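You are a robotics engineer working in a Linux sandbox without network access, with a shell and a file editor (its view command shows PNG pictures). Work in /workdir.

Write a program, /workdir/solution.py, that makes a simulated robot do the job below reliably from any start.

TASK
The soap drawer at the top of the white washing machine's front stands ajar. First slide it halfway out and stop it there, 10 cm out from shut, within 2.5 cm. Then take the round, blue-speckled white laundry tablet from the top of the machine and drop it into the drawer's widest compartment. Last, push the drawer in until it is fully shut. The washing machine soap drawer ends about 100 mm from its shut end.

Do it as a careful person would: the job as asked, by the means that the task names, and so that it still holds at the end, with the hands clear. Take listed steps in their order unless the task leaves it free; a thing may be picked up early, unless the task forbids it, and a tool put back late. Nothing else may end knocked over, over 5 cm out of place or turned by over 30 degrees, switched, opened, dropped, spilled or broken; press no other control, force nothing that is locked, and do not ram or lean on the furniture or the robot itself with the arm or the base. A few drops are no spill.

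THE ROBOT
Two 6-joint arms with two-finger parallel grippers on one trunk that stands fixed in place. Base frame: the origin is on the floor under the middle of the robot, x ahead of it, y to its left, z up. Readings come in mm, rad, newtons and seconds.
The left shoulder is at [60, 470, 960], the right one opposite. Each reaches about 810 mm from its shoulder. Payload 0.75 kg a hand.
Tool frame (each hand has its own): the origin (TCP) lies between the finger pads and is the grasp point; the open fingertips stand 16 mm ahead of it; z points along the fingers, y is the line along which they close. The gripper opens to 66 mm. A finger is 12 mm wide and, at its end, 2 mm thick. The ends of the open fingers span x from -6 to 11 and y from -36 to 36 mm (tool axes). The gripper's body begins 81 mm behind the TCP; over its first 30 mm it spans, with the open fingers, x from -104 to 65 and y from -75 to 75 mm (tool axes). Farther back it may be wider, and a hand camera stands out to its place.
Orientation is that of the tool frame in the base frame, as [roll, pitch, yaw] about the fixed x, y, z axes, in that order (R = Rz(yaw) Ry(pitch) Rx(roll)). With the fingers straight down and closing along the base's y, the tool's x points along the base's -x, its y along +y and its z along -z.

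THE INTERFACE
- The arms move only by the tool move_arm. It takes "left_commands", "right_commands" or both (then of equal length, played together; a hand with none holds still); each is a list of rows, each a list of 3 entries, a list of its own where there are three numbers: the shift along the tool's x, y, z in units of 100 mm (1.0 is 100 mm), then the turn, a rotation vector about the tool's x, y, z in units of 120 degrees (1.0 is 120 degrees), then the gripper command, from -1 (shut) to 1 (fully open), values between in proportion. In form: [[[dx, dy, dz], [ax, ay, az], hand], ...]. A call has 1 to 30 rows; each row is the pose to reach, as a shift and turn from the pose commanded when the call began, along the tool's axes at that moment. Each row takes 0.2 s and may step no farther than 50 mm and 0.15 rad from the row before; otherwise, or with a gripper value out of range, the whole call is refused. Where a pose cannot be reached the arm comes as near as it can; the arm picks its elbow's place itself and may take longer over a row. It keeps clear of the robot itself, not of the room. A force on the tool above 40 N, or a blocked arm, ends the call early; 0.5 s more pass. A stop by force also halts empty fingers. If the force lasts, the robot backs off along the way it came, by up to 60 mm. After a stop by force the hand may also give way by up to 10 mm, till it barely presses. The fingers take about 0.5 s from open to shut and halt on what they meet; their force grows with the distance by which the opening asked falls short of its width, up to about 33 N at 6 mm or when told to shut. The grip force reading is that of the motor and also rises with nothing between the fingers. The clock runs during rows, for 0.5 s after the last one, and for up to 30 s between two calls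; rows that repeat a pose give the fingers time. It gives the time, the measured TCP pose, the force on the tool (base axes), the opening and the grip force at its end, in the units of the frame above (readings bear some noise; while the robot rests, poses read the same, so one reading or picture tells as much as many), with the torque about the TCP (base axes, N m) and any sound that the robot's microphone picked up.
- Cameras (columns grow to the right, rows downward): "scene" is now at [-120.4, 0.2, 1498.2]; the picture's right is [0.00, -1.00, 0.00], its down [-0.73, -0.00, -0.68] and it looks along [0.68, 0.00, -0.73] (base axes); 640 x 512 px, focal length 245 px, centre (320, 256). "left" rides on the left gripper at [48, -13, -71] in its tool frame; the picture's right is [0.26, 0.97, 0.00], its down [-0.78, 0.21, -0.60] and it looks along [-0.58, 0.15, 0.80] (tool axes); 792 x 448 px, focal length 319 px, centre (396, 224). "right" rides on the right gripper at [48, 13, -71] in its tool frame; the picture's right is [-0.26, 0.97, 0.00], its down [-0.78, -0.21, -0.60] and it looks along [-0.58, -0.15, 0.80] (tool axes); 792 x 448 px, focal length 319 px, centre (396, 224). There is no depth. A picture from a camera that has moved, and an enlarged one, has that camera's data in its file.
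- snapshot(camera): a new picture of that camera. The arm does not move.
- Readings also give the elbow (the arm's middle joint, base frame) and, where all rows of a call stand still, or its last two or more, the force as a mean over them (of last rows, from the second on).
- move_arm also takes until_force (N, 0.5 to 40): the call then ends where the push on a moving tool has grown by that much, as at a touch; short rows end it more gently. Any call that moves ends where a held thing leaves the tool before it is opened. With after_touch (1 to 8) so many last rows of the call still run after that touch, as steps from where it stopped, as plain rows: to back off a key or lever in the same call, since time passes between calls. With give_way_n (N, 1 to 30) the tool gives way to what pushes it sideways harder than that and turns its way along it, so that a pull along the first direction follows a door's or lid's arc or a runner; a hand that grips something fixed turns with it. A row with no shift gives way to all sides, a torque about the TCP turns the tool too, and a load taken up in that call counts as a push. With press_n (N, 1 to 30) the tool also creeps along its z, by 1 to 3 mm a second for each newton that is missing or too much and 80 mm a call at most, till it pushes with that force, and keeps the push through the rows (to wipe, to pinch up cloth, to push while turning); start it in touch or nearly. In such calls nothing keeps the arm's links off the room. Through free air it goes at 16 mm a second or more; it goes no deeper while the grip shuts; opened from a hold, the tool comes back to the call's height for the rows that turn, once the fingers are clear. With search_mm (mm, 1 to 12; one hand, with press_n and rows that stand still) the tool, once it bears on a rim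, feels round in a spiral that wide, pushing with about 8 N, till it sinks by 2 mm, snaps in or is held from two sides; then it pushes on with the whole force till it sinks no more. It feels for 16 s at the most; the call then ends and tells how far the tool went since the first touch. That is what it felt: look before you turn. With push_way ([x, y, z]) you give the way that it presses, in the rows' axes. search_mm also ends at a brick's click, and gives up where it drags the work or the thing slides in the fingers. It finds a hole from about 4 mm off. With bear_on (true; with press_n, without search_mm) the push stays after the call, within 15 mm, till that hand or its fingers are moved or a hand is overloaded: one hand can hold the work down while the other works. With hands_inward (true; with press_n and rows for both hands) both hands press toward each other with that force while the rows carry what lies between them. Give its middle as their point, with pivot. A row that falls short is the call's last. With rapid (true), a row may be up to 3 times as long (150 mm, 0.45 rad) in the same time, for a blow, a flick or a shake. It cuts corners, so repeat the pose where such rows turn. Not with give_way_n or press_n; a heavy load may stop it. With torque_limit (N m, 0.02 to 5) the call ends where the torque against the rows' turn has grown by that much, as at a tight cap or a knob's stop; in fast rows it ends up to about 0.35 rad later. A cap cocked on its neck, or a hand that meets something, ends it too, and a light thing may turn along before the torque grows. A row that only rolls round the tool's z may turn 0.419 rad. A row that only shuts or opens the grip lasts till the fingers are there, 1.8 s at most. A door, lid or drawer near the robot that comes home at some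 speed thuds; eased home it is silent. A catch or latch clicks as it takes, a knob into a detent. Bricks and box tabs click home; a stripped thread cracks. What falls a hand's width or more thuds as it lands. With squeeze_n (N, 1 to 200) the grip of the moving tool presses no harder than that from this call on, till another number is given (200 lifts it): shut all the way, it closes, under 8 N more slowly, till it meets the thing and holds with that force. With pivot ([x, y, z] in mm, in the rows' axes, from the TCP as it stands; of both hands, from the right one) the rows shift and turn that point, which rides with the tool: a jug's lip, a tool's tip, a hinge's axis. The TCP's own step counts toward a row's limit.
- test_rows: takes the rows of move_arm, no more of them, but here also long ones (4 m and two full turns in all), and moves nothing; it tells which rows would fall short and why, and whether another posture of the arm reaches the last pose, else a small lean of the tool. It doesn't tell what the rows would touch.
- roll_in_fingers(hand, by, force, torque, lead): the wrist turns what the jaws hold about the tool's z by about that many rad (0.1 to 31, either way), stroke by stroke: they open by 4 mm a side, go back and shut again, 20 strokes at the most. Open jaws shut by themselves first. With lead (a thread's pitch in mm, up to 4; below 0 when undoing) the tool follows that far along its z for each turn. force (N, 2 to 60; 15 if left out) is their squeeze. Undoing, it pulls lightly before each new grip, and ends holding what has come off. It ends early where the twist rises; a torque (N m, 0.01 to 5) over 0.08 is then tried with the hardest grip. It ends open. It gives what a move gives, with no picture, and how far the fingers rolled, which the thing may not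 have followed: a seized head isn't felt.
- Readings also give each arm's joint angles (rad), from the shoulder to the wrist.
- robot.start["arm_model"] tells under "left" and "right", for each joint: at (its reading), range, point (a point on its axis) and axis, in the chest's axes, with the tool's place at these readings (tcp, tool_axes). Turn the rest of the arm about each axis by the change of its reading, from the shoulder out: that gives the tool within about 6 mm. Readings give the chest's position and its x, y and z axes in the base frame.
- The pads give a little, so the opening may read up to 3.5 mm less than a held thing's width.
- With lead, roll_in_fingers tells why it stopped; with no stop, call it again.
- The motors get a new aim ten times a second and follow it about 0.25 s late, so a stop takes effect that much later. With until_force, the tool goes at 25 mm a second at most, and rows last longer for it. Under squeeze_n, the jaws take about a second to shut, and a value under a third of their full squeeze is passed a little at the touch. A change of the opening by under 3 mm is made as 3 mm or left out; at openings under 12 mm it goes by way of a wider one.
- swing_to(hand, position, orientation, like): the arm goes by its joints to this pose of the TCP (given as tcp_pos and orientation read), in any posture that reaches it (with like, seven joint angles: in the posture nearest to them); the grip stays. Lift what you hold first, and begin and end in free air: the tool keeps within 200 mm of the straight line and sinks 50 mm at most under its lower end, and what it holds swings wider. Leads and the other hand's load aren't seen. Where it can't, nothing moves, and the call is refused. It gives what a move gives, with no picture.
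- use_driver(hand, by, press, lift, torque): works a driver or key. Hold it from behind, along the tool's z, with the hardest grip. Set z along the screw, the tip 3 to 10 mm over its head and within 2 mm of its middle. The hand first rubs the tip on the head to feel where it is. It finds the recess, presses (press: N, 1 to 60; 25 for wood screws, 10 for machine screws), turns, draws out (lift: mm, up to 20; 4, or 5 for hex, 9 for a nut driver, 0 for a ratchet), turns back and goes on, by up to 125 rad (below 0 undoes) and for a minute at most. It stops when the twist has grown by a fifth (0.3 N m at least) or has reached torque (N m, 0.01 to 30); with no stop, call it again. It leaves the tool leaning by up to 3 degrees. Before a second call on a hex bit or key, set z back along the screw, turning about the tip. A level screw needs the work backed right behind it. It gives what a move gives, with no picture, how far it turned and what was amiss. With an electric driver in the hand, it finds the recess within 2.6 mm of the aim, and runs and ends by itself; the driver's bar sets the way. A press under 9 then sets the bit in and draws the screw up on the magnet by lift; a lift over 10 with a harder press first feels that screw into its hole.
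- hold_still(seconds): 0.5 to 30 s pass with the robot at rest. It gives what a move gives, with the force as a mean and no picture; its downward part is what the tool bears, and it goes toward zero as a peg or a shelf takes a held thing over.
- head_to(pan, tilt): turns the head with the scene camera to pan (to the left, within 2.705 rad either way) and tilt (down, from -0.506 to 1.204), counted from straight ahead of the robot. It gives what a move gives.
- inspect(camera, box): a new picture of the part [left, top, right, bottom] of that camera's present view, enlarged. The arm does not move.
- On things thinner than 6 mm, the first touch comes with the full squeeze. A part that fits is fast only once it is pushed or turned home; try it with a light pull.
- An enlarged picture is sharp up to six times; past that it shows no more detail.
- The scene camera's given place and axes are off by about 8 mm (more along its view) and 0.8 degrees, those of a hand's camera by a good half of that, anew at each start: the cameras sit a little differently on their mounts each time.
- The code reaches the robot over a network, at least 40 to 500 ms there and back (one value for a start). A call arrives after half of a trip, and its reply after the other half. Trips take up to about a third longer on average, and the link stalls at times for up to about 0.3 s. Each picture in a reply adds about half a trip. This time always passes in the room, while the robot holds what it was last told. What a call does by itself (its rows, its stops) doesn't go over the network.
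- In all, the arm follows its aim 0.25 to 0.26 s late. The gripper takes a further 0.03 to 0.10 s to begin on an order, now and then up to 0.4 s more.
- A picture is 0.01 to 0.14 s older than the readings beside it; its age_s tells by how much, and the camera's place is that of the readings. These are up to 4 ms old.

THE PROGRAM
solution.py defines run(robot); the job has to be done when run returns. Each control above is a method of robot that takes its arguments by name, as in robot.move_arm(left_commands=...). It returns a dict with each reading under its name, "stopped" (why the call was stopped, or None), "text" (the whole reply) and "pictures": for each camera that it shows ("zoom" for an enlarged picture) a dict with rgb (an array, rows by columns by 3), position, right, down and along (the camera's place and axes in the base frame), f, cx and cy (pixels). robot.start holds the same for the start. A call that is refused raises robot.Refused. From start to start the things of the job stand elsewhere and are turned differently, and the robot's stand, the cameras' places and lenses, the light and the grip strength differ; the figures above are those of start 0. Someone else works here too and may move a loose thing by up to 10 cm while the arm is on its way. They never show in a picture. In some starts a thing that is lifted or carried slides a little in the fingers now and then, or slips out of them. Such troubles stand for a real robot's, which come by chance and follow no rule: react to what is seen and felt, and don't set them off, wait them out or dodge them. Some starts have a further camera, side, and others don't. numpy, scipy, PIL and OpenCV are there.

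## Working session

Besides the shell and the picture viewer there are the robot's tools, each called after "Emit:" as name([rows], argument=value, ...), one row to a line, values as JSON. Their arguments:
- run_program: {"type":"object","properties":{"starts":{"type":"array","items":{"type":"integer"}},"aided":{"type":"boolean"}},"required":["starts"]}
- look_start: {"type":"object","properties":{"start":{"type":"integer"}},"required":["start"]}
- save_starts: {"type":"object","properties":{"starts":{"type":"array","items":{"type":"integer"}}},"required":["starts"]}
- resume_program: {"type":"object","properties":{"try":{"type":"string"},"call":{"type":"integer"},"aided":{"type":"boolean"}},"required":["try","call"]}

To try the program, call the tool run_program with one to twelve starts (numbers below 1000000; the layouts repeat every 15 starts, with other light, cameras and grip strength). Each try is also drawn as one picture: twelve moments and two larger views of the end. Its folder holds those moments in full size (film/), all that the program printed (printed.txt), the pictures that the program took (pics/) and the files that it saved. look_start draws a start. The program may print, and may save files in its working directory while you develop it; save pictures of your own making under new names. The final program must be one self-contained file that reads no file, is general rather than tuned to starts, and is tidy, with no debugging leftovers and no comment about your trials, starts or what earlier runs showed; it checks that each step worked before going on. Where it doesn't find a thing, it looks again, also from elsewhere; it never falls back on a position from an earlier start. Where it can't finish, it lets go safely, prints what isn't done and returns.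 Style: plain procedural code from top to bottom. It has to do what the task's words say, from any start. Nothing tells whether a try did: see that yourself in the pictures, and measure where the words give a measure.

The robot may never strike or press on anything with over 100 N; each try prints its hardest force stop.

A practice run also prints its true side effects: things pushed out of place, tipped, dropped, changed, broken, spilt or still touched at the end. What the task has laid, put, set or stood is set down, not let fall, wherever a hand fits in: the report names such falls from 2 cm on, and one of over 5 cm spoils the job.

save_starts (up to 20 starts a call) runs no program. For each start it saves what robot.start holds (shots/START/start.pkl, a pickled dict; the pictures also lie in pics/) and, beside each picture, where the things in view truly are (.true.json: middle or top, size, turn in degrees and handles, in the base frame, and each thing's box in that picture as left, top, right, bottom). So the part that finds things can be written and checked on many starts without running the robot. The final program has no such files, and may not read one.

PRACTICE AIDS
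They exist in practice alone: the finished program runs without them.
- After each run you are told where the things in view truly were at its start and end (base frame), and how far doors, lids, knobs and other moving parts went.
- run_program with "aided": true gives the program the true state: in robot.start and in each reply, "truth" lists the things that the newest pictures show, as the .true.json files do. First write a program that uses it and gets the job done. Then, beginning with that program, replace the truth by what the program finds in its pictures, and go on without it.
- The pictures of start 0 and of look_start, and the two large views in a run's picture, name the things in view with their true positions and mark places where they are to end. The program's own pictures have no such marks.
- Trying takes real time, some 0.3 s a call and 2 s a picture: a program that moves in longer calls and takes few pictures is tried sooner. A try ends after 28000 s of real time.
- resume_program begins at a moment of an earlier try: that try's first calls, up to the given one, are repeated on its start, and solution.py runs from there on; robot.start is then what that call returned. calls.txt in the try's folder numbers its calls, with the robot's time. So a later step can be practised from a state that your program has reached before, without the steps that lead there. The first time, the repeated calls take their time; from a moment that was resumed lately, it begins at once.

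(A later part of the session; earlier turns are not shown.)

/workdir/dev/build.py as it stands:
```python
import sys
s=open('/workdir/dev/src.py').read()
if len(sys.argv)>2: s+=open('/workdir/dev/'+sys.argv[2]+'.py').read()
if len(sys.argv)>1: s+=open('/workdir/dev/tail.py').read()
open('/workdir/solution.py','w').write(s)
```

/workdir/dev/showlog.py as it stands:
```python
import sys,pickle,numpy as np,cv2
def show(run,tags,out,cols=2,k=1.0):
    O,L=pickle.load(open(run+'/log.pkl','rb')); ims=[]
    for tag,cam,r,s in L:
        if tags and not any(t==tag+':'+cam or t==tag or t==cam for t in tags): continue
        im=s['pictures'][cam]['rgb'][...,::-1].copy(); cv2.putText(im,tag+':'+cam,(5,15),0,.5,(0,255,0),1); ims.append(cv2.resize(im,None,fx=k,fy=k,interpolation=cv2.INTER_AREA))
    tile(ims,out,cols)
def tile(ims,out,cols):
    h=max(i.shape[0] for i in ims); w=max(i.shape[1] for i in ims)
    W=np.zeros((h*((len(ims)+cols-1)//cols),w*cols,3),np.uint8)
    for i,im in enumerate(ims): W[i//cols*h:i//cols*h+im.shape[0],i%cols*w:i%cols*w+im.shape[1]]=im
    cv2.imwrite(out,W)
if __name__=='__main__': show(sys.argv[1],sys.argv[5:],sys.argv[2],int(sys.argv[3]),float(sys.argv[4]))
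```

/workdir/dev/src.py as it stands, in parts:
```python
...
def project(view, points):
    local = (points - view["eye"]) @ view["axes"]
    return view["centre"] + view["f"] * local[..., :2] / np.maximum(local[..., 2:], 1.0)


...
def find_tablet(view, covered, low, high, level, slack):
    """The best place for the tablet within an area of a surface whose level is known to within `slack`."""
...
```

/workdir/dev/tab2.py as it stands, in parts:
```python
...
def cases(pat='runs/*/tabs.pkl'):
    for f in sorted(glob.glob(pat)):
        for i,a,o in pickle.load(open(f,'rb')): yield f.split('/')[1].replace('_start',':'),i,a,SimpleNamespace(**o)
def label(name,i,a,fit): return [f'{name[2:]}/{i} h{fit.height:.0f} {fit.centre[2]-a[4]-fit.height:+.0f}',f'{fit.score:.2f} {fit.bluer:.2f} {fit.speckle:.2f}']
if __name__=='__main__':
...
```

```bash
cd /workdir/dev && cat > tab8.py <<'E'
from tab2 import *
want={('008:0',29),('012:26',28),('012:6',28),('008:9',27)}
ims=[]
for name,i,a,o in cases():
    if (name,i) in want and a[3][0]>500:
        fit=find_tablet(*a)
        print(name,i,'old',o.centre.round(0),getattr(o,'score',None),'new',fit.centre.round(0),fit.sure,getattr(fit,'speckle',None))
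        im=a[0]['rgb'][...,::-1].copy()
        cv2.circle(im,project(a[0],o.centre).astype(int).tolist(),14,(0,255,0),1)
        cv2.circle(im,project(a[0],fit.centre).astype(int).tolist(),18,(0,0,255),1)
        ims.append(cv2.resize(im,(640,512)))
cv2.imwrite('/tmp/a.png',np.vstack([np.hstack(ims[:2]),np.hstack(ims[2:4])]))
E
python tab8.py 2>&1 | tail; cd /workdir && python dev/tab8.py | tail
```

```text
Traceback (most recent call last):
  File "/workdir/dev/tab8.py", line 12, in <module>
    cv2.imwrite('/tmp/a.png',np.vstack([np.hstack(ims[:2]),np.hstack(ims[2:4])]))
                                        ~~~~~~~~~^^^^^^^^^
ValueError: need at least one array to concatenate
008:0 29 old [  50. -212.  859.] 0.6557316452733878 new [  34. -212.  859.] False None
008:9 27 old [168. -69. 859.] 0.5402356564579559 new [151. -69. 859.] False None
012:26 28 old [ 150. -169.  857.] 0.43182215 new [ 133. -168.  859.] False None
012:6 28 old [  93. -345.  856.] 0.49772763 new [  75. -341.  859.] False None
```

View /tmp/a.png

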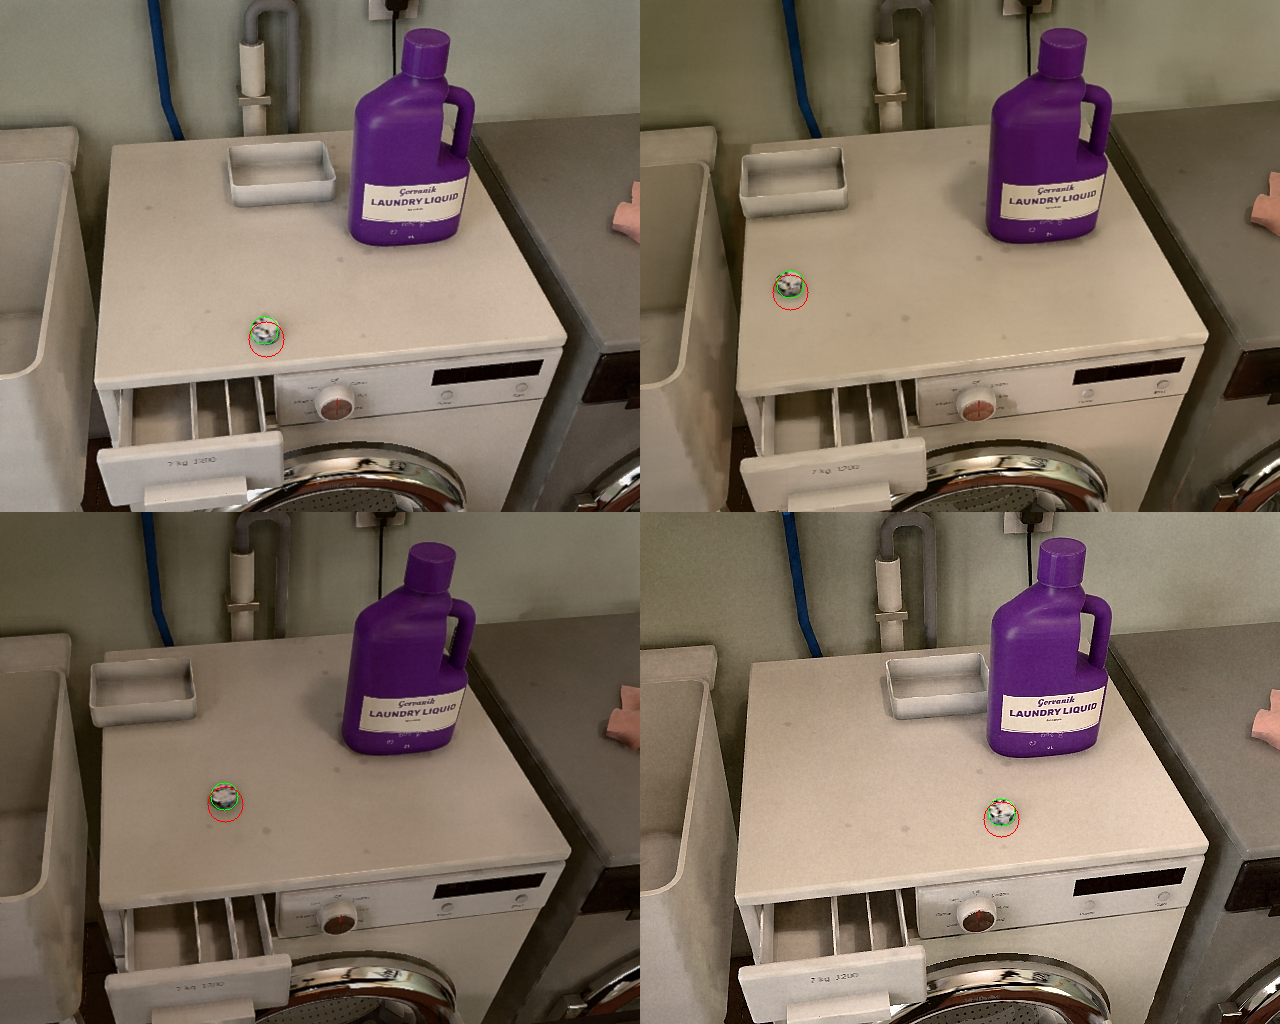

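```bash
cd /workdir && sed -i '/fit.speckle, fit.bluer = /d' dev/src.py && sed -i "s/{fit.bluer:.2f} {fit.speckle:.2f}//; s/h{fit.height:.0f} {fit.centre\[2\]-a\[4\]-fit.height:+.0f}/h{getattr(fit,\"height\",0):.0f}/; s/{fit.score:.2f}/{getattr(fit,\"score\",0):.2f}/" dev/tab2.py && python dev/build.py debug && grep -c . solution.py
```

```text
765
```

Emit:
run_program(starts=[27,10,14,16,18,19,20,21])

```text
start 27: the program ran to its end; ended at 145 s after 85 calls; force stops 0; side effects: none; picture: runs/013_start27/film.png
truly, at the start (base frame, mm): washing machine soap drawer middle [427.0, 86.0, 770.0], slid to 40.0 (shut 0.0, open 200.0); laundry tablet middle [413.0, -8.0, 859.0], turned -94.0 degrees; washing machine soap drawer inside top [450.0, 130.0, 741.0], turned -90.0 degrees; washing machine program dial middle [376.0, -95.0, 776.0], turned to 0.0 degrees (shut 0.0, open 315.0); washing machine power button middle [384.0, -250.0, 760.0], slid to -0.0 (shut 0.0, open 2.0); laundry detergent middle [640.0, -240.0, 991.0], turned -90.0 degrees; lid middle [640.0, -240.0, 1116.0], turned -90.0 degrees; washing machine start button middle [384.0, -355.0, 760.0], slid to -0.0 (shut 0.0, open 2.0)
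truly, at the end (base frame, mm): washing machine soap drawer middle [467.0, 86.0, 770.0], slid to 0.0 (shut 0.0, open 200.0); laundry tablet middle [445.0, 133.0, 750.0], turned -40.0 degrees; tumble dryer water tank middle [438.0, -552.0, 768.0], slid to 0.0 (shut 0.0, open 200.0); washing machine start button middle [384.0, -355.0, 760.0], slid to -0.0 (shut 0.0, open 2.0); tumble dryer program dial middle [356.0, -735.0, 776.0], turned to 0.0 degrees (shut 0.0, open 315.0); washing machine power button middle [384.0, -250.0, 760.0], slid to -0.0 (shut 0.0, open 2.0); face cloth middle [610.0, -643.0, 864.0], its own corners [[606.0, -561.0, 851.0], [607.0, -623.0, 851.0], [582.0, -752.0, 851.0], [708.0, -641.0, 851.0]], 51% lying open
truly, parts that move: washing machine soap drawer slides from 0 (shut) to 200 (open) mm: 40 at the start, 0 to 98.4 on the way, 0 at the end; washing machine program dial turns from 0 (shut) to 315 (open) degrees: 0 at the start, 0 to 0 on the way, 0 at the end; washing machine power button slides from 0 (shut) to 2 (open) mm: -0 at the start, -0 to -0 on the way, -0 at the end; washing machine start button slides from 0 (shut) to 2 (open) mm: -0 at the start, -0 to -0 on the way, -0 at the end; tumble dryer water tank slides from 0 (shut) to 200 (open) mm: 0 at the start, 0 to 0 on the way, 0 at the end; tumble dryer program dial turns from 0 (shut) to 315 (open) degrees: 0 at the start, 0 to 0 on the way, 0 at the end; washing machine door turns from 0 (shut) to 130 (open) degrees: 0 at the start, 0 to 0 on the way, 0 at the end
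Done.

start 10: the program ran to its end; ended at 150 s after 104 calls; force stops 0; side effects: none; picture: runs/013_start10/film.png
truly, at the start (base frame, mm): washing machine soap drawer middle [427.0, -14.0, 770.0], slid to 40.0 (shut 0.0, open 200.0); laundry tablet middle [568.0, -41.0, 859.0], turned 63.0 degrees; washing machine soap drawer inside top [450.0, 30.0, 741.0], turned -90.0 degrees; washing machine program dial middle [376.0, -195.0, 776.0], turned to 0.0 degrees (shut 0.0, open 315.0); washing machine power button middle [384.0, -350.0, 760.0], slid to -0.0 (shut 0.0, open 2.0); lid middle [640.0, -340.0, 1116.0], turned -90.0 degrees
truly, at the end (base frame, mm): washing machine soap drawer middle [467.0, -14.0, 770.0], slid to 0.0 (shut 0.0, open 200.0); laundry tablet middle [445.0, 29.0, 750.0], turned 20.0 degrees; washing machine start button middle [384.0, -455.0, 760.0], slid to -0.0 (shut 0.0, open 2.0); washing machine power button middle [384.0, -350.0, 760.0], slid to -0.0 (shut 0.0, open 2.0); tumble dryer water tank middle [438.0, -652.0, 768.0], slid to 0.0 (shut 0.0, open 200.0); lid middle [640.0, -340.0, 1116.0], turned -90.0 degrees; tumble dryer program dial middle [356.0, -835.0, 776.0], turned to 0.0 degrees (shut 0.0, open 315.0); laundry detergent middle [640.0, -340.0, 991.0], turned -90.0 degrees
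truly, parts that move: washing machine soap drawer slides from 0 (shut) to 200 (open) mm: 40 at the start, 0 to 101.1 on the way, 0 at the end; washing machine program dial turns from 0 (shut) to 315 (open) degrees: 0 at the start, 0 to 0 on the way, 0 at the end; washing machine power button slides from 0 (shut) to 2 (open) mm: -0 at the start, -0 to -0 on the way, -0 at the end; washing machine start button slides from 0 (shut) to 2 (open) mm: -0 at the start, -0 to -0 on the way, -0 at the end; tumble dryer water tank slides from 0 (shut) to 200 (open) mm: 0 at the start, 0 to 0 on the way, 0 at the end; tumble dryer program dial turns from 0 (shut) to 315 (open) degrees: 0 at the start, 0 to 0 on the way, 0 at the end; washing machine door turns from 0 (shut) to 130 (open) degrees: 0 at the start, 0 to 0 on the way, 0 at the end; washer water tap turns from 0 (shut) to 90 (open) degrees: 0 at the start, 0 to 0 on the way, 0 at the end
Done.

start 14: the program ran to its end; ended at 144 s after 87 calls; force stops 0; side effects: none; picture: runs/013_start14/film.png
truly, at the start (base frame, mm): washing machine soap drawer middle [527.0, 36.0, 770.0], slid to 40.0 (shut 0.0, open 200.0); laundry tablet middle [592.0, -113.0, 859.0], turned -28.0 degrees; washing machine soap drawer inside top [550.0, 80.0, 741.0], turned -90.0 degrees; washing machine program dial middle [476.0, -145.0, 776.0], turned to 0.0 degrees (shut 0.0, open 315.0); washing machine power button middle [484.0, -300.0, 760.0], slid to -0.0 (shut 0.0, open 2.0)
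truly, at the end (base frame, mm): washing machine soap drawer middle [567.0, 36.0, 770.0], slid to 0.0 (shut 0.0, open 200.0); laundry tablet middle [544.0, 93.0, 750.0], turned -60.0 degrees; washing machine start button middle [484.0, -405.0, 760.0], slid to -0.0 (shut 0.0, open 2.0); tumble dryer water tank middle [538.0, -602.0, 768.0], slid to 0.0 (shut 0.0, open 200.0); tumble dryer program dial middle [456.0, -785.0, 776.0], turned to 0.0 degrees (shut 0.0, open 315.0)
truly, parts that move: washing machine soap drawer slides from 0 (shut) to 200 (open) mm: 40 at the start, 0 to 100.3 on the way, 0 at the end; washing machine program dial turns from 0 (shut) to 315 (open) degrees: 0 at the start, 0 to 0 on the way, 0 at the end; washing machine power button slides from 0 (shut) to 2 (open) mm: -0 at the start, -0 to -0 on the way, -0 at the end; tumble dryer water tank slides from 0 (shut) to 200 (open) mm: 0 at the start, 0 to 0 on the way, 0 at the end; washing machine start button slides from 0 (shut) to 2 (open) mm: -0 at the start, -0 to -0 on the way, -0 at the end; washing machine door turns from 0 (shut) to 130 (open) degrees: 0 at the start, 0 to 0 on the way, 0 at the end; tumble dryer program dial turns from 0 (shut) to 315 (open) degrees: 0 at the start, 0 to 0 on the way, 0 at the end
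Done.

start 16: the program ran to its end; ended at 130 s after 93 calls; force stops 0; side effects: none; picture: runs/013_start16/film.png
truly, at the start (base frame, mm): washing machine soap drawer middle [477.0, 36.0, 770.0], slid to 40.0 (shut 0.0, open 200.0); laundry tablet middle [540.0, -248.0, 859.0], turned 79.0 degrees; washing machine soap drawer inside top [500.0, 80.0, 741.0], turned -90.0 degrees; washing machine program dial middle [426.0, -145.0, 776.0], turned to 0.0 degrees (shut 0.0, open 315.0); washing machine power button middle [434.0, -300.0, 760.0], slid to -0.0 (shut 0.0, open 2.0); lid middle [690.0, -290.0, 1116.0], turned -90.0 degrees; laundry detergent middle [690.0, -290.0, 991.0], turned -90.0 degrees; washing machine start button middle [434.0, -405.0, 760.0], slid to -0.0 (shut 0.0, open 2.0)
truly, at the end (base frame, mm): washing machine soap drawer middle [517.0, 36.0, 770.0], slid to 0.0 (shut 0.0, open 200.0); laundry tablet middle [487.0, 95.0, 750.0], turned 17.0 degrees; washing machine start button middle [434.0, -405.0, 760.0], slid to -0.0 (shut 0.0, open 2.0); tumble dryer water tank middle [488.0, -602.0, 768.0], slid to 0.0 (shut 0.0, open 200.0); tumble dryer program dial middle [406.0, -785.0, 776.0], turned to 0.0 degrees (shut 0.0, open 315.0)
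truly, parts that move: washing machine soap drawer slides from 0 (shut) to 200 (open) mm: 40 at the start, 0 to 97.8 on the way, 0 at the end; washing machine program dial turns from 0 (shut) to 315 (open) degrees: 0 at the start, 0 to 0 on the way, 0 at the end; washing machine power button slides from 0 (shut) to 2 (open) mm: -0 at the start, -0 to -0 on the way, -0 at the end; washing machine start button slides from 0 (shut) to 2 (open) mm: -0 at the start, -0 to -0 on the way, -0 at the end; tumble dryer water tank slides from 0 (shut) to 200 (open) mm: 0 at the start, 0 to 0 on the way, 0 at the end; tumble dryer program dial turns from 0 (shut) to 315 (open) degrees: 0 at the start, 0 to 0 on the way, 0 at the end; washing machine door turns from 0 (shut) to 130 (open) degrees: 0 at the start, 0 to 0 on the way, 0 at the end
Done.

start 18: the program ran to its end; ended at 147 s after 102 calls; force stops 0; side effects: none; picture: runs/013_start18/film.png
truly, at the start (base frame, mm): washing machine soap drawer middle [477.0, 36.0, 770.0], slid to 40.0 (shut 0.0, open 200.0); laundry tablet middle [538.0, -105.0, 859.0], turned -160.0 degrees; washing machine soap drawer inside top [500.0, 80.0, 741.0], turned -90.0 degrees; washing machine program dial middle [426.0, -145.0, 776.0], turned to 0.0 degrees (shut 0.0, open 315.0); washing machine power button middle [434.0, -300.0, 760.0], slid to -0.0 (shut 0.0, open 2.0)
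truly, at the end (base frame, mm): washing machine soap drawer middle [517.0, 36.0, 770.0], slid to 0.0 (shut 0.0, open 200.0); laundry tablet middle [493.0, 90.0, 750.0], turned 162.0 degrees; tumble dryer water tank middle [488.0, -602.0, 768.0], slid to 0.0 (shut 0.0, open 200.0); washing machine power button middle [434.0, -300.0, 760.0], slid to -0.0 (shut 0.0, open 2.0); tumble dryer program dial middle [406.0, -785.0, 776.0], turned to 0.0 degrees (shut 0.0, open 315.0)
truly, parts that move: washing machine soap drawer slides from 0 (shut) to 200 (open) mm: 40 at the start, 0 to 101.5 on the way, 0 at the end; washing machine program dial turns from 0 (shut) to 315 (open) degrees: 0 at the start, 0 to 0 on the way, 0 at the end; washing machine power button slides from 0 (shut) to 2 (open) mm: -0 at the start, -0 to -0 on the way, -0 at the end; washing machine start button slides from 0 (shut) to 2 (open) mm: -0 at the start, -0 to -0 on the way, -0 at the end; tumble dryer water tank slides from 0 (shut) to 200 (open) mm: 0 at the start, 0 to 0 on the way, 0 at the end; tumble dryer program dial turns from 0 (shut) to 315 (open) degrees: 0 at the start, 0 to 0 on the way, 0 at the end; washing machine door turns from 0 (shut) to 130 (open) degrees: 0 at the start, 0 to 0 on the way, 0 at the end
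Done.

start 19: the program ran to its end; ended at 137 s after 93 calls; force stops 0; side effects: none; picture: runs/013_start19/film.png
truly, at the start (base frame, mm): washing machine soap drawer middle [477.0, 36.0, 770.0], slid to 40.0 (shut 0.0, open 200.0); laundry tablet middle [560.0, -288.0, 859.0], turned -94.0 degrees; washing machine soap drawer inside top [500.0, 80.0, 741.0], turned -90.0 degrees; washing machine program dial middle [426.0, -145.0, 776.0], turned to 0.0 degrees (shut 0.0, open 315.0); washing machine power button middle [434.0, -300.0, 760.0], slid to -0.0 (shut 0.0, open 2.0); washing machine start button middle [434.0, -405.0, 760.0], slid to -0.0 (shut 0.0, open 2.0); lid middle [690.0, -290.0, 1116.0], turned -90.0 degrees; laundry detergent middle [690.0, -290.0, 991.0], turned -90.0 degrees
truly, at the end (base frame, mm): washing machine soap drawer middle [517.0, 36.0, 770.0], slid to 0.0 (shut 0.0, open 200.0); laundry tablet middle [481.0, 95.0, 750.0], turned -106.0 degrees; washing machine start button middle [434.0, -405.0, 760.0], slid to -0.0 (shut 0.0, open 2.0); tumble dryer water tank middle [488.0, -602.0, 768.0], slid to 0.0 (shut 0.0, open 200.0); washing machine power button middle [434.0, -300.0, 760.0], slid to -0.0 (shut 0.0, open 2.0); tumble dryer program dial middle [406.0, -785.0, 776.0], turned to 0.0 degrees (shut 0.0, open 315.0)
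truly, parts that move: washing machine soap drawer slides from 0 (shut) to 200 (open) mm: 40 at the start, 0 to 99.4 on the way, 0 at the end; washing machine program dial turns from 0 (shut) to 315 (open) degrees: 0 at the start, 0 to 0 on the way, 0 at the end; washing machine power button slides from 0 (shut) to 2 (open) mm: -0 at the start, -0 to -0 on the way, -0 at the end; washing machine start button slides from 0 (shut) to 2 (open) mm: -0 at the start, -0 to -0 on the way, -0 at the end; tumble dryer water tank slides from 0 (shut) to 200 (open) mm: 0 at the start, 0 to 0 on the way, 0 at the end; tumble dryer program dial turns from 0 (shut) to 315 (open) degrees: 0 at the start, 0 to 0 on the way, 0 at the end; washing machine door turns from 0 (shut) to 130 (open) degrees: 0 at the start, 0 to 0 on the way, 0 at the end
Done.

start 20: the program ran to its end; ended at 140 s after 95 calls; force stops 0; side effects: none; picture: runs/013_start20/film.png
truly, at the start (base frame, mm): washing machine soap drawer middle [527.0, -14.0, 770.0], slid to 40.0 (shut 0.0, open 200.0); laundry tablet middle [593.0, -195.0, 859.0], turned -117.0 degrees; washing machine soap drawer inside top [550.0, 30.0, 741.0], turned -90.0 degrees; washing machine program dial middle [476.0, -195.0, 776.0], turned to 0.0 degrees (shut 0.0, open 315.0); washing machine power button middle [484.0, -350.0, 760.0], slid to -0.0 (shut 0.0, open 2.0); lid middle [740.0, -340.0, 1116.0], turned -90.0 degrees; laundry detergent middle [740.0, -340.0, 991.0], turned -90.0 degrees
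truly, at the end (base frame, mm): washing machine soap drawer middle [567.0, -14.0, 770.0], slid to 0.0 (shut 0.0, open 200.0); laundry tablet middle [548.0, 48.0, 750.0], turned -123.0 degrees; washing machine start button middle [484.0, -455.0, 760.0], slid to -0.0 (shut 0.0, open 2.0); tumble dryer water tank middle [538.0, -652.0, 768.0], slid to 0.0 (shut 0.0, open 200.0)
truly, parts that move: washing machine soap drawer slides from 0 (shut) to 200 (open) mm: 40 at the start, 0 to 103.7 on the way, 0 at the end; washing machine program dial turns from 0 (shut) to 315 (open) degrees: 0 at the start, 0 to 0 on the way, 0 at the end; washing machine power button slides from 0 (shut) to 2 (open) mm: -0 at the start, -0 to -0 on the way, -0 at the end; tumble dryer water tank slides from 0 (shut) to 200 (open) mm: 0 at the start, 0 to 0 on the way, 0 at the end; washing machine start button slides from 0 (shut) to 2 (open) mm: -0 at the start, -0 to -0 on the way, -0 at the end; washing machine door turns from 0 (shut) to 130 (open) degrees: 0 at the start, 0 to 0 on the way, 0 at the end
Done.

start 21: the program ran to its end; ended at 152 s after 106 calls; force stops 0; side effects: none; picture: runs/013_start21/film.png
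truly, at the start (base frame, mm): washing machine soap drawer middle [527.0, 36.0, 770.0], slid to 40.0 (shut 0.0, open 200.0); laundry tablet middle [578.0, -195.0, 859.0], turned -115.0 degrees; washing machine soap drawer inside top [550.0, 80.0, 741.0], turned -90.0 degrees; washing machine program dial middle [476.0, -145.0, 776.0], turned to 0.0 degrees (shut 0.0, open 315.0); washing machine power button middle [484.0, -300.0, 760.0], slid to -0.0 (shut 0.0, open 2.0); laundry detergent middle [740.0, -290.0, 991.0], turned -90.0 degrees
truly, at the end (base frame, mm): washing machine soap drawer middle [567.0, 36.0, 770.0], slid to 0.0 (shut 0.0, open 200.0); laundry tablet middle [563.0, 73.0, 750.0], turned -146.0 degrees; washing machine start button middle [484.0, -405.0, 760.0], slid to -0.0 (shut 0.0, open 2.0); tumble dryer water tank middle [538.0, -601.0, 768.0], slid to 0.0 (shut 0.0, open 200.0)
truly, parts that move: washing machine soap drawer slides from 0 (shut) to 200 (open) mm: 40 at the start, 0 to 103.7 on the way, 0 at the end; washing machine program dial turns from 0 (shut) to 315 (open) degrees: 0 at the start, 0 to 0 on the way, 0 at the end; washing machine power button slides from 0 (shut) to 2 (open) mm: -0 at the start, -0 to -0 on the way, -0 at the end; tumble dryer water tank slides from 0 (shut) to 200 (open) mm: 0 at the start, 0 to 0 on the way, 0 at the end; tumble dryer program dial turns from 0 (shut) to 315 (open) degrees: 0 at the start, 0 to 0 on the way, 0 at the end; washing machine start button slides from 0 (shut) to 2 (open) mm: -0 at the start, -0 to -0 on the way, -0 at the end; washing machine door turns from 0 (shut) to 130 (open) degrees: 0 at the start, 0 to 0 on the way, 0 at the end
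Done.
```

```bash
cd /workdir && for r in runs/01[0-3]_*; do echo "$r picks=$(grep -c 'pick_tablet' $r/trace.txt) deliver=$(grep -c 'deliver_tablet' $r/trace.txt) left=$(grep -c 'left the tool' $r/trace.txt) pulls=$(grep -c pull_drawer $r/trace.txt) pushes=$(grep -c push_drawer $r/trace.txt) lh_false=$(grep 'locate_hand' $r/trace.txt | grep -c False) $(tail -1 $r/trace.txt)"; done; cat dev/fr.py; python dev/fr.py 'runs/013*'
```

```text
runs/010_start13 picks=0 deliver=0 left=0 pulls=0 pushes=1 lh_false=0 cpu 7 calls 36
runs/010_start5 picks=0 deliver=0 left=0 pulls=0 pushes=1 lh_false=0 cpu 8 calls 34
runs/011_start1 picks=1 deliver=1 left=0 pulls=1 pushes=1 lh_false=0 cpu 19 calls 91
runs/011_start3 picks=1 deliver=1 left=0 pulls=1 pushes=1 lh_false=0 cpu 19 calls 93
runs/011_start4 picks=1 deliver=1 left=0 pulls=1 pushes=1 lh_false=0 cpu 20 calls 91
runs/011_start5 picks=10 deliver=0 left=0 pulls=1 pushes=0 lh_false=0 cpu 41 calls 249
runs/011_start6 picks=3 deliver=1 left=0 pulls=1 pushes=1 lh_false=0 cpu 27 calls 167
runs/011_start8 picks=1 deliver=1 left=0 pulls=1 pushes=1 lh_false=0 cpu 19 calls 89
runs/012_start15 picks=2 deliver=1 left=0 pulls=1 pushes=1 lh_false=0 cpu 21 calls 97
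runs/012_start17 picks=1 deliver=1 left=0 pulls=1 pushes=1 lh_false=0 cpu 20 calls 92
runs/012_start22 picks=1 deliver=1 left=0 pulls=1 pushes=1 lh_false=0 cpu 20 calls 95
runs/012_start25 picks=1 deliver=1 left=0 pulls=1 pushes=1 lh_false=0 cpu 21 calls 90
runs/012_start26 picks=2 deliver=1 left=0 pulls=1 pushes=1 lh_false=0 cpu 22 calls 101
runs/012_start27 picks=10 deliver=1 left=0 pulls=1 pushes=0 lh_false=0 cpu 43 calls 147
runs/012_start29 picks=1 deliver=1 left=0 pulls=1 pushes=1 lh_false=0 cpu 20 calls 90
runs/012_start5 picks=2 deliver=1 left=0 pulls=1 pushes=1 lh_false=0 cpu 23 calls 108
runs/012_start6 picks=1 deliver=1 left=0 pulls=1 pushes=1 lh_false=0 cpu 18 calls 92
runs/013_start10 picks=2 deliver=1 left=0 pulls=1 pushes=1 lh_false=0 cpu 22 calls 104
runs/013_start14 picks=1 deliver=1 left=0 pulls=1 pushes=1 lh_false=0 cpu 19 calls 87
runs/013_start16 picks=1 deliver=1 left=0 pulls=1 pushes=1 lh_false=0 cpu 19 calls 93
runs/013_start18 picks=2 deliver=1 left=0 pulls=1 pushes=1 lh_false=0 cpu 22 calls 102
runs/013_start19 picks=1 deliver=1 left=0 pulls=1 pushes=1 lh_false=0 cpu 19 calls 93
runs/013_start20 picks=1 deliver=1 left=0 pulls=1 pushes=1 lh_false=0 cpu 20 calls 95
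runs/013_start21 picks=2 deliver=1 left=0 pulls=1 pushes=1 lh_false=0 cpu 21 calls 106
runs/013_start27 picks=1 deliver=1 left=0 pulls=1 pushes=1 lh_false=0 cpu 20 calls 85
import sys,glob,pickle,numpy as np
from scipy.spatial.transform import Rotation
rows=[]
for f in sorted(glob.glob(sys.argv[1]+'/calls.pkl')):
    s,L,_=pickle.load(open(f,'rb'))
    for i,(n,k,r) in enumerate(L):
        if n!='move_arm': continue
        h='left' if 'left_commands' in k else 'right'
        R=Rotation.from_euler('xyz',r[h+'_orientation']).as_matrix(); w=np.array(r[h+'_tcp_pos'])-200*R[:,2]
        d=np.linalg.norm(w-[60,470 if h=='left' else -470,960])
        rows.append((d,np.linalg.norm(r[h+'_ft_force'])))
        if r['stopped']: print(f.split('/')[1],i+1,h,'d=%.0f'%d,r['stopped'][:110],r[h+'_ft_force'])
a=np.array(rows)
for lo in range(480,600,15):
    m=(a[:,0]>=lo)&(a[:,0]<lo+15)
    if m.any(): print(lo,m.sum(),np.percentile(a[m,1],[50,90,100]).round(0))
480 58 [ 8. 22. 25.]
495 67 [14. 23. 25.]
510 50 [ 9. 24. 28.]
525 38 [20. 30. 36.]
540 44 [21. 28. 31.]
555 88 [ 9. 23. 30.]
570 67 [18. 30. 34.]
```

View /workdir/runs/013_start21/film.png

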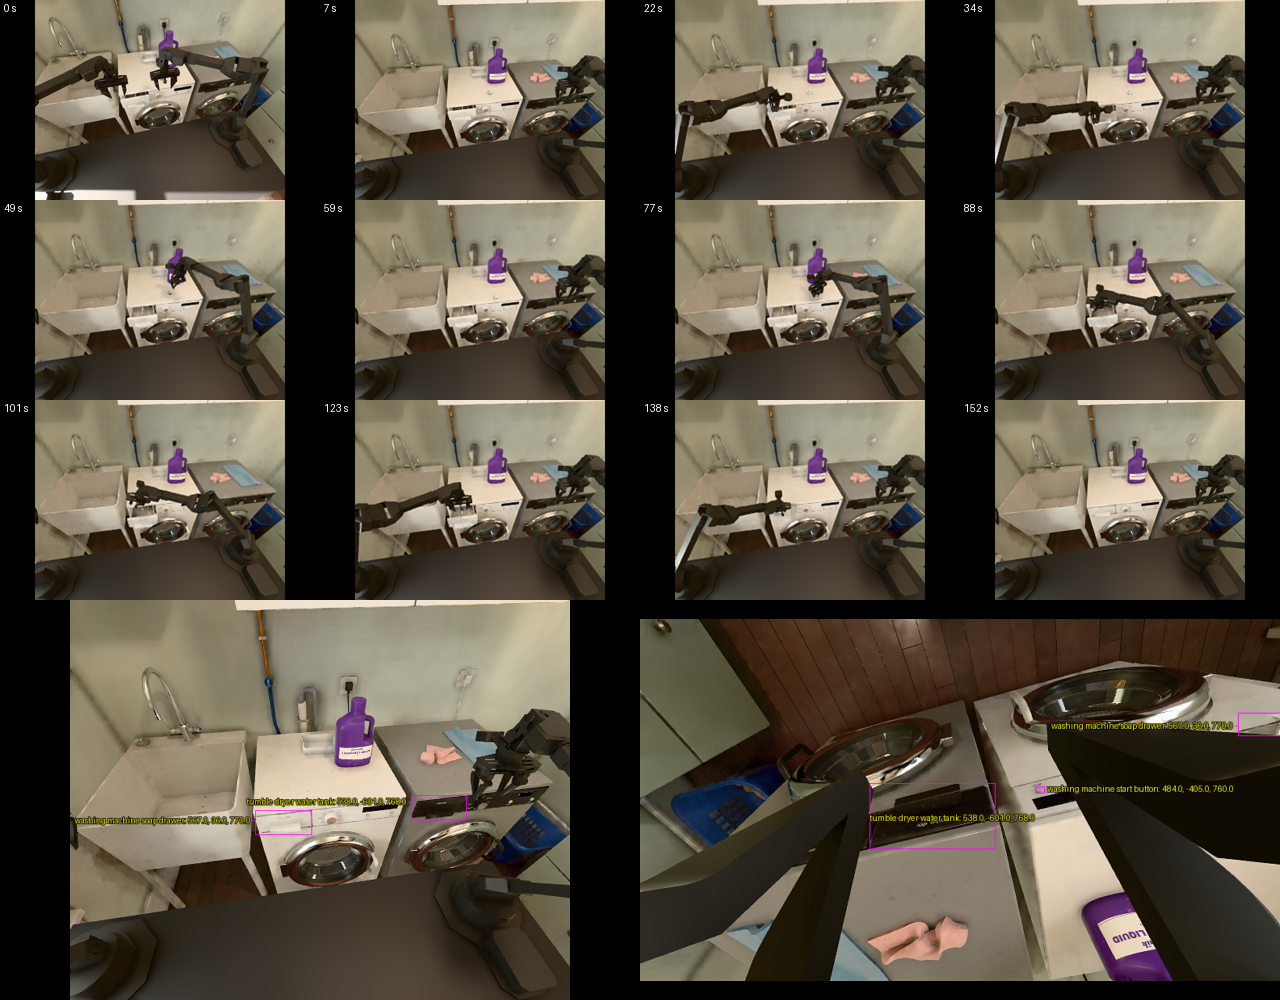

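```bash
cd /workdir && for r in 013_start10 013_start18 013_start21; do echo == $r; grep -E 'survey_top|plan_grasp|look_for_tablet|pick_tablet' runs/$r/trace.txt | cut -c1-200; done
```

```text
== 013_start10
[29] survey_top () -> ({centre=[177.1, -140.9, 862.1] height=9.00 score=0.86 sure=True} (..))
[29] plan_grasp ([177.1, -140.9, 862.1] (..)) -> (right lean34)
[32] look_for_tablet (right [177.1, -140.9, 862.1]) -> {centre=[173.3, -137.5, 859.0] height=9.00 score=0.85 sure=True} tip=[128.4, -181.0, 930.6] off=[-2.6, -1.4, 1.6] w=66.0 shift=[0.0, 0.0, 2.0] tu
[35] look_for_tablet (right [177.1, -140.9, 862.1]) -> None tip=[158.6, -149.2, 887.3] off=[-2.2, -0.5, 1.2] w=66.0 shift=[0.0, 0.0, 2.0] turn=[0.0, 0.0, 0.0] q=0.38 mq=0.90
[35] pick_tablet (right lean34) -> False tip=[158.6, -149.2, 887.3] off=[-2.2, -0.5, 1.2] w=66.0
[41] survey_top () -> ({centre=[123.0, -170.9, 860.8] height=9.00 score=0.86 sure=True} (..))
[41] plan_grasp ([123.0, -170.9, 860.8] (..)) -> (right lean16)
[44] look_for_tablet (right [123.0, -170.9, 860.8]) -> {centre=[118.2, -166.8, 859.0] height=9.00 score=0.94 sure=True} tip=[88.0, -198.6, 943.4] off=[-3.5, -0.2, 1.6] w=66.0 shift=[0.0, 0.0, 0.0] tur
[47] look_for_tablet (right [123.0, -170.9, 860.8]) -> {centre=[120.4, -165.7, 859.0] height=9.00 score=1.07 sure=True} tip=[111.2, -171.0, 888.3] off=[-3.9, 0.1, 1.8] w=66.0 shift=[0.0, 0.0, 0.7] tur
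[52] look_for_tablet (right [123.0, -170.9, 860.8]) -> {centre=[121.6, -165.2, 859.0] height=9.00 score=1.03 sure=True} tip=[121.1, -164.1, 858.0] off=[-4.5, 2.1, 3.9] w=66.0 shift=[0.0, 0.0, 1.7] tur
[53] pick_tablet (right lean16) -> True tip=[123.4, -163.3, 857.0] off=[-2.2, 2.9, 2.9] w=34.3
== 013_start18
[28] survey_top () -> ({centre=[98.1, -254.7, 861.2] height=9.00 score=0.84 sure=True} (..))
[28] plan_grasp ([98.1, -254.7, 861.2] (..)) -> (right lean16)
[31] look_for_tablet (right [98.1, -254.7, 861.2]) -> {centre=[117.7, -263.6, 859.0] height=9.00 score=0.74 sure=True} tip=[63.4, -283.5, 941.6] off=[-2.3, -2.3, 2.0] w=65.9 shift=[0.0, 0.0, -2.6] tur
[34] look_for_tablet (right [98.1, -254.7, 861.2]) -> None tip=[111.1, -268.9, 887.2] off=[-3.3, 0.3, 1.9] w=65.9 shift=[0.0, 0.0, -2.6] turn=[0.0, 0.0, 0.0] q=0.37 mq=0.90
[34] pick_tablet (right lean16) -> False tip=[111.1, -268.9, 887.2] off=[-3.3, 0.3, 1.9] w=65.9
[40] survey_top () -> ({centre=[70.1, -189.9, 862.5] height=9.00 score=0.84 sure=True} (..))
[40] plan_grasp ([70.1, -189.9, 862.5] (..)) -> (right lean22)
[43] look_for_tablet (right [70.1, -189.9, 862.5]) -> {centre=[91.3, -197.9, 859.0] height=9.00 score=0.74 sure=True} tip=[33.8, -227.6, 940.0] off=[-2.4, -3.1, 2.9] w=65.9 shift=[0.0, 0.0, -1.7] turn
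[46] look_for_tablet (right [70.1, -189.9, 862.5]) -> {centre=[90.3, -199.1, 859.0] height=9.00 score=1.00 sure=True} tip=[84.7, -204.4, 891.4] off=[-0.4, 1.9, 6.4] w=65.9 shift=[0.0, 0.0, -0.9] turn=
[51] look_for_tablet (right [70.1, -189.9, 862.5]) -> {centre=[89.1, -199.5, 859.0] height=9.00 score=0.95 sure=True} tip=[91.8, -198.4, 856.2] off=[-1.1, -0.8, 2.8] w=65.9 shift=[0.0, 0.0, -0.2] turn
[52] pick_tablet (right lean22) -> True tip=[92.7, -196.8, 856.6] off=[-0.2, 0.8, 3.1] w=34.9
== 013_start21
[30] survey_top () -> ({centre=[86.3, -344.8, 862.1] height=9.00 score=0.84 sure=True} (..))
[30] plan_grasp ([86.3, -344.8, 862.1] (..)) -> (right lean10)
[33] look_for_tablet (right [86.3, -344.8, 862.1]) -> {centre=[99.9, -341.6, 859.0] height=9.00 score=0.81 sure=True} tip=[57.8, -370.6, 943.8] off=[-3.2, -2.1, 2.3] w=66.1 shift=[0.0, 0.0, -5.6] turn
[36] look_for_tablet (right [86.3, -344.8, 862.1]) -> None tip=[95.2, -344.9, 887.8] off=[-2.7, -2.1, 1.3] w=66.1 shift=[0.0, 0.0, -5.6] turn=[0.0, 0.0, 0.0] q=0.37 mq=0.89
[36] pick_tablet (right lean10) -> False tip=[95.2, -344.9, 887.8] off=[-2.7, -2.1, 1.3] w=66.1
[42] survey_top () -> ({centre=[21.7, -374.0, 869.5] height=18.00 score=0.94 sure=True} (..))
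[42] plan_grasp ([21.7, -374.0, 869.5] (..)) -> (right lean10)
[45] look_for_tablet (right [21.7, -374.0, 869.5]) -> {centre=[43.8, -372.8, 859.0] height=9.00 score=0.76 sure=True} tip=[-12.6, -393.2, 949.7] off=[-3.9, -2.6, 2.2] w=66.1 shift=[0.0, 0.0, -7.1] tur
[48] look_for_tablet (right [21.7, -374.0, 869.5]) -> {centre=[42.4, -370.5, 859.0] height=9.00 score=0.99 sure=True} tip=[39.8, -375.3, 891.9] off=[-4.1, -0.4, 1.7] w=66.1 shift=[0.0, 0.0, -2.5] turn
[54] look_for_tablet (right [21.7, -374.0, 869.5]) -> {centre=[40.5, -369.6, 859.0] height=9.00 score=0.97 sure=True} tip=[42.4, -369.3, 856.1] off=[2.7, 0.8, 7.3] w=66.1 shift=[0.0, 0.0, -1.8] turn=[
[55] pick_tablet (right lean10) -> True tip=[41.2, -369.7, 853.3] off=[1.5, 0.4, 4.5] w=34.9
```

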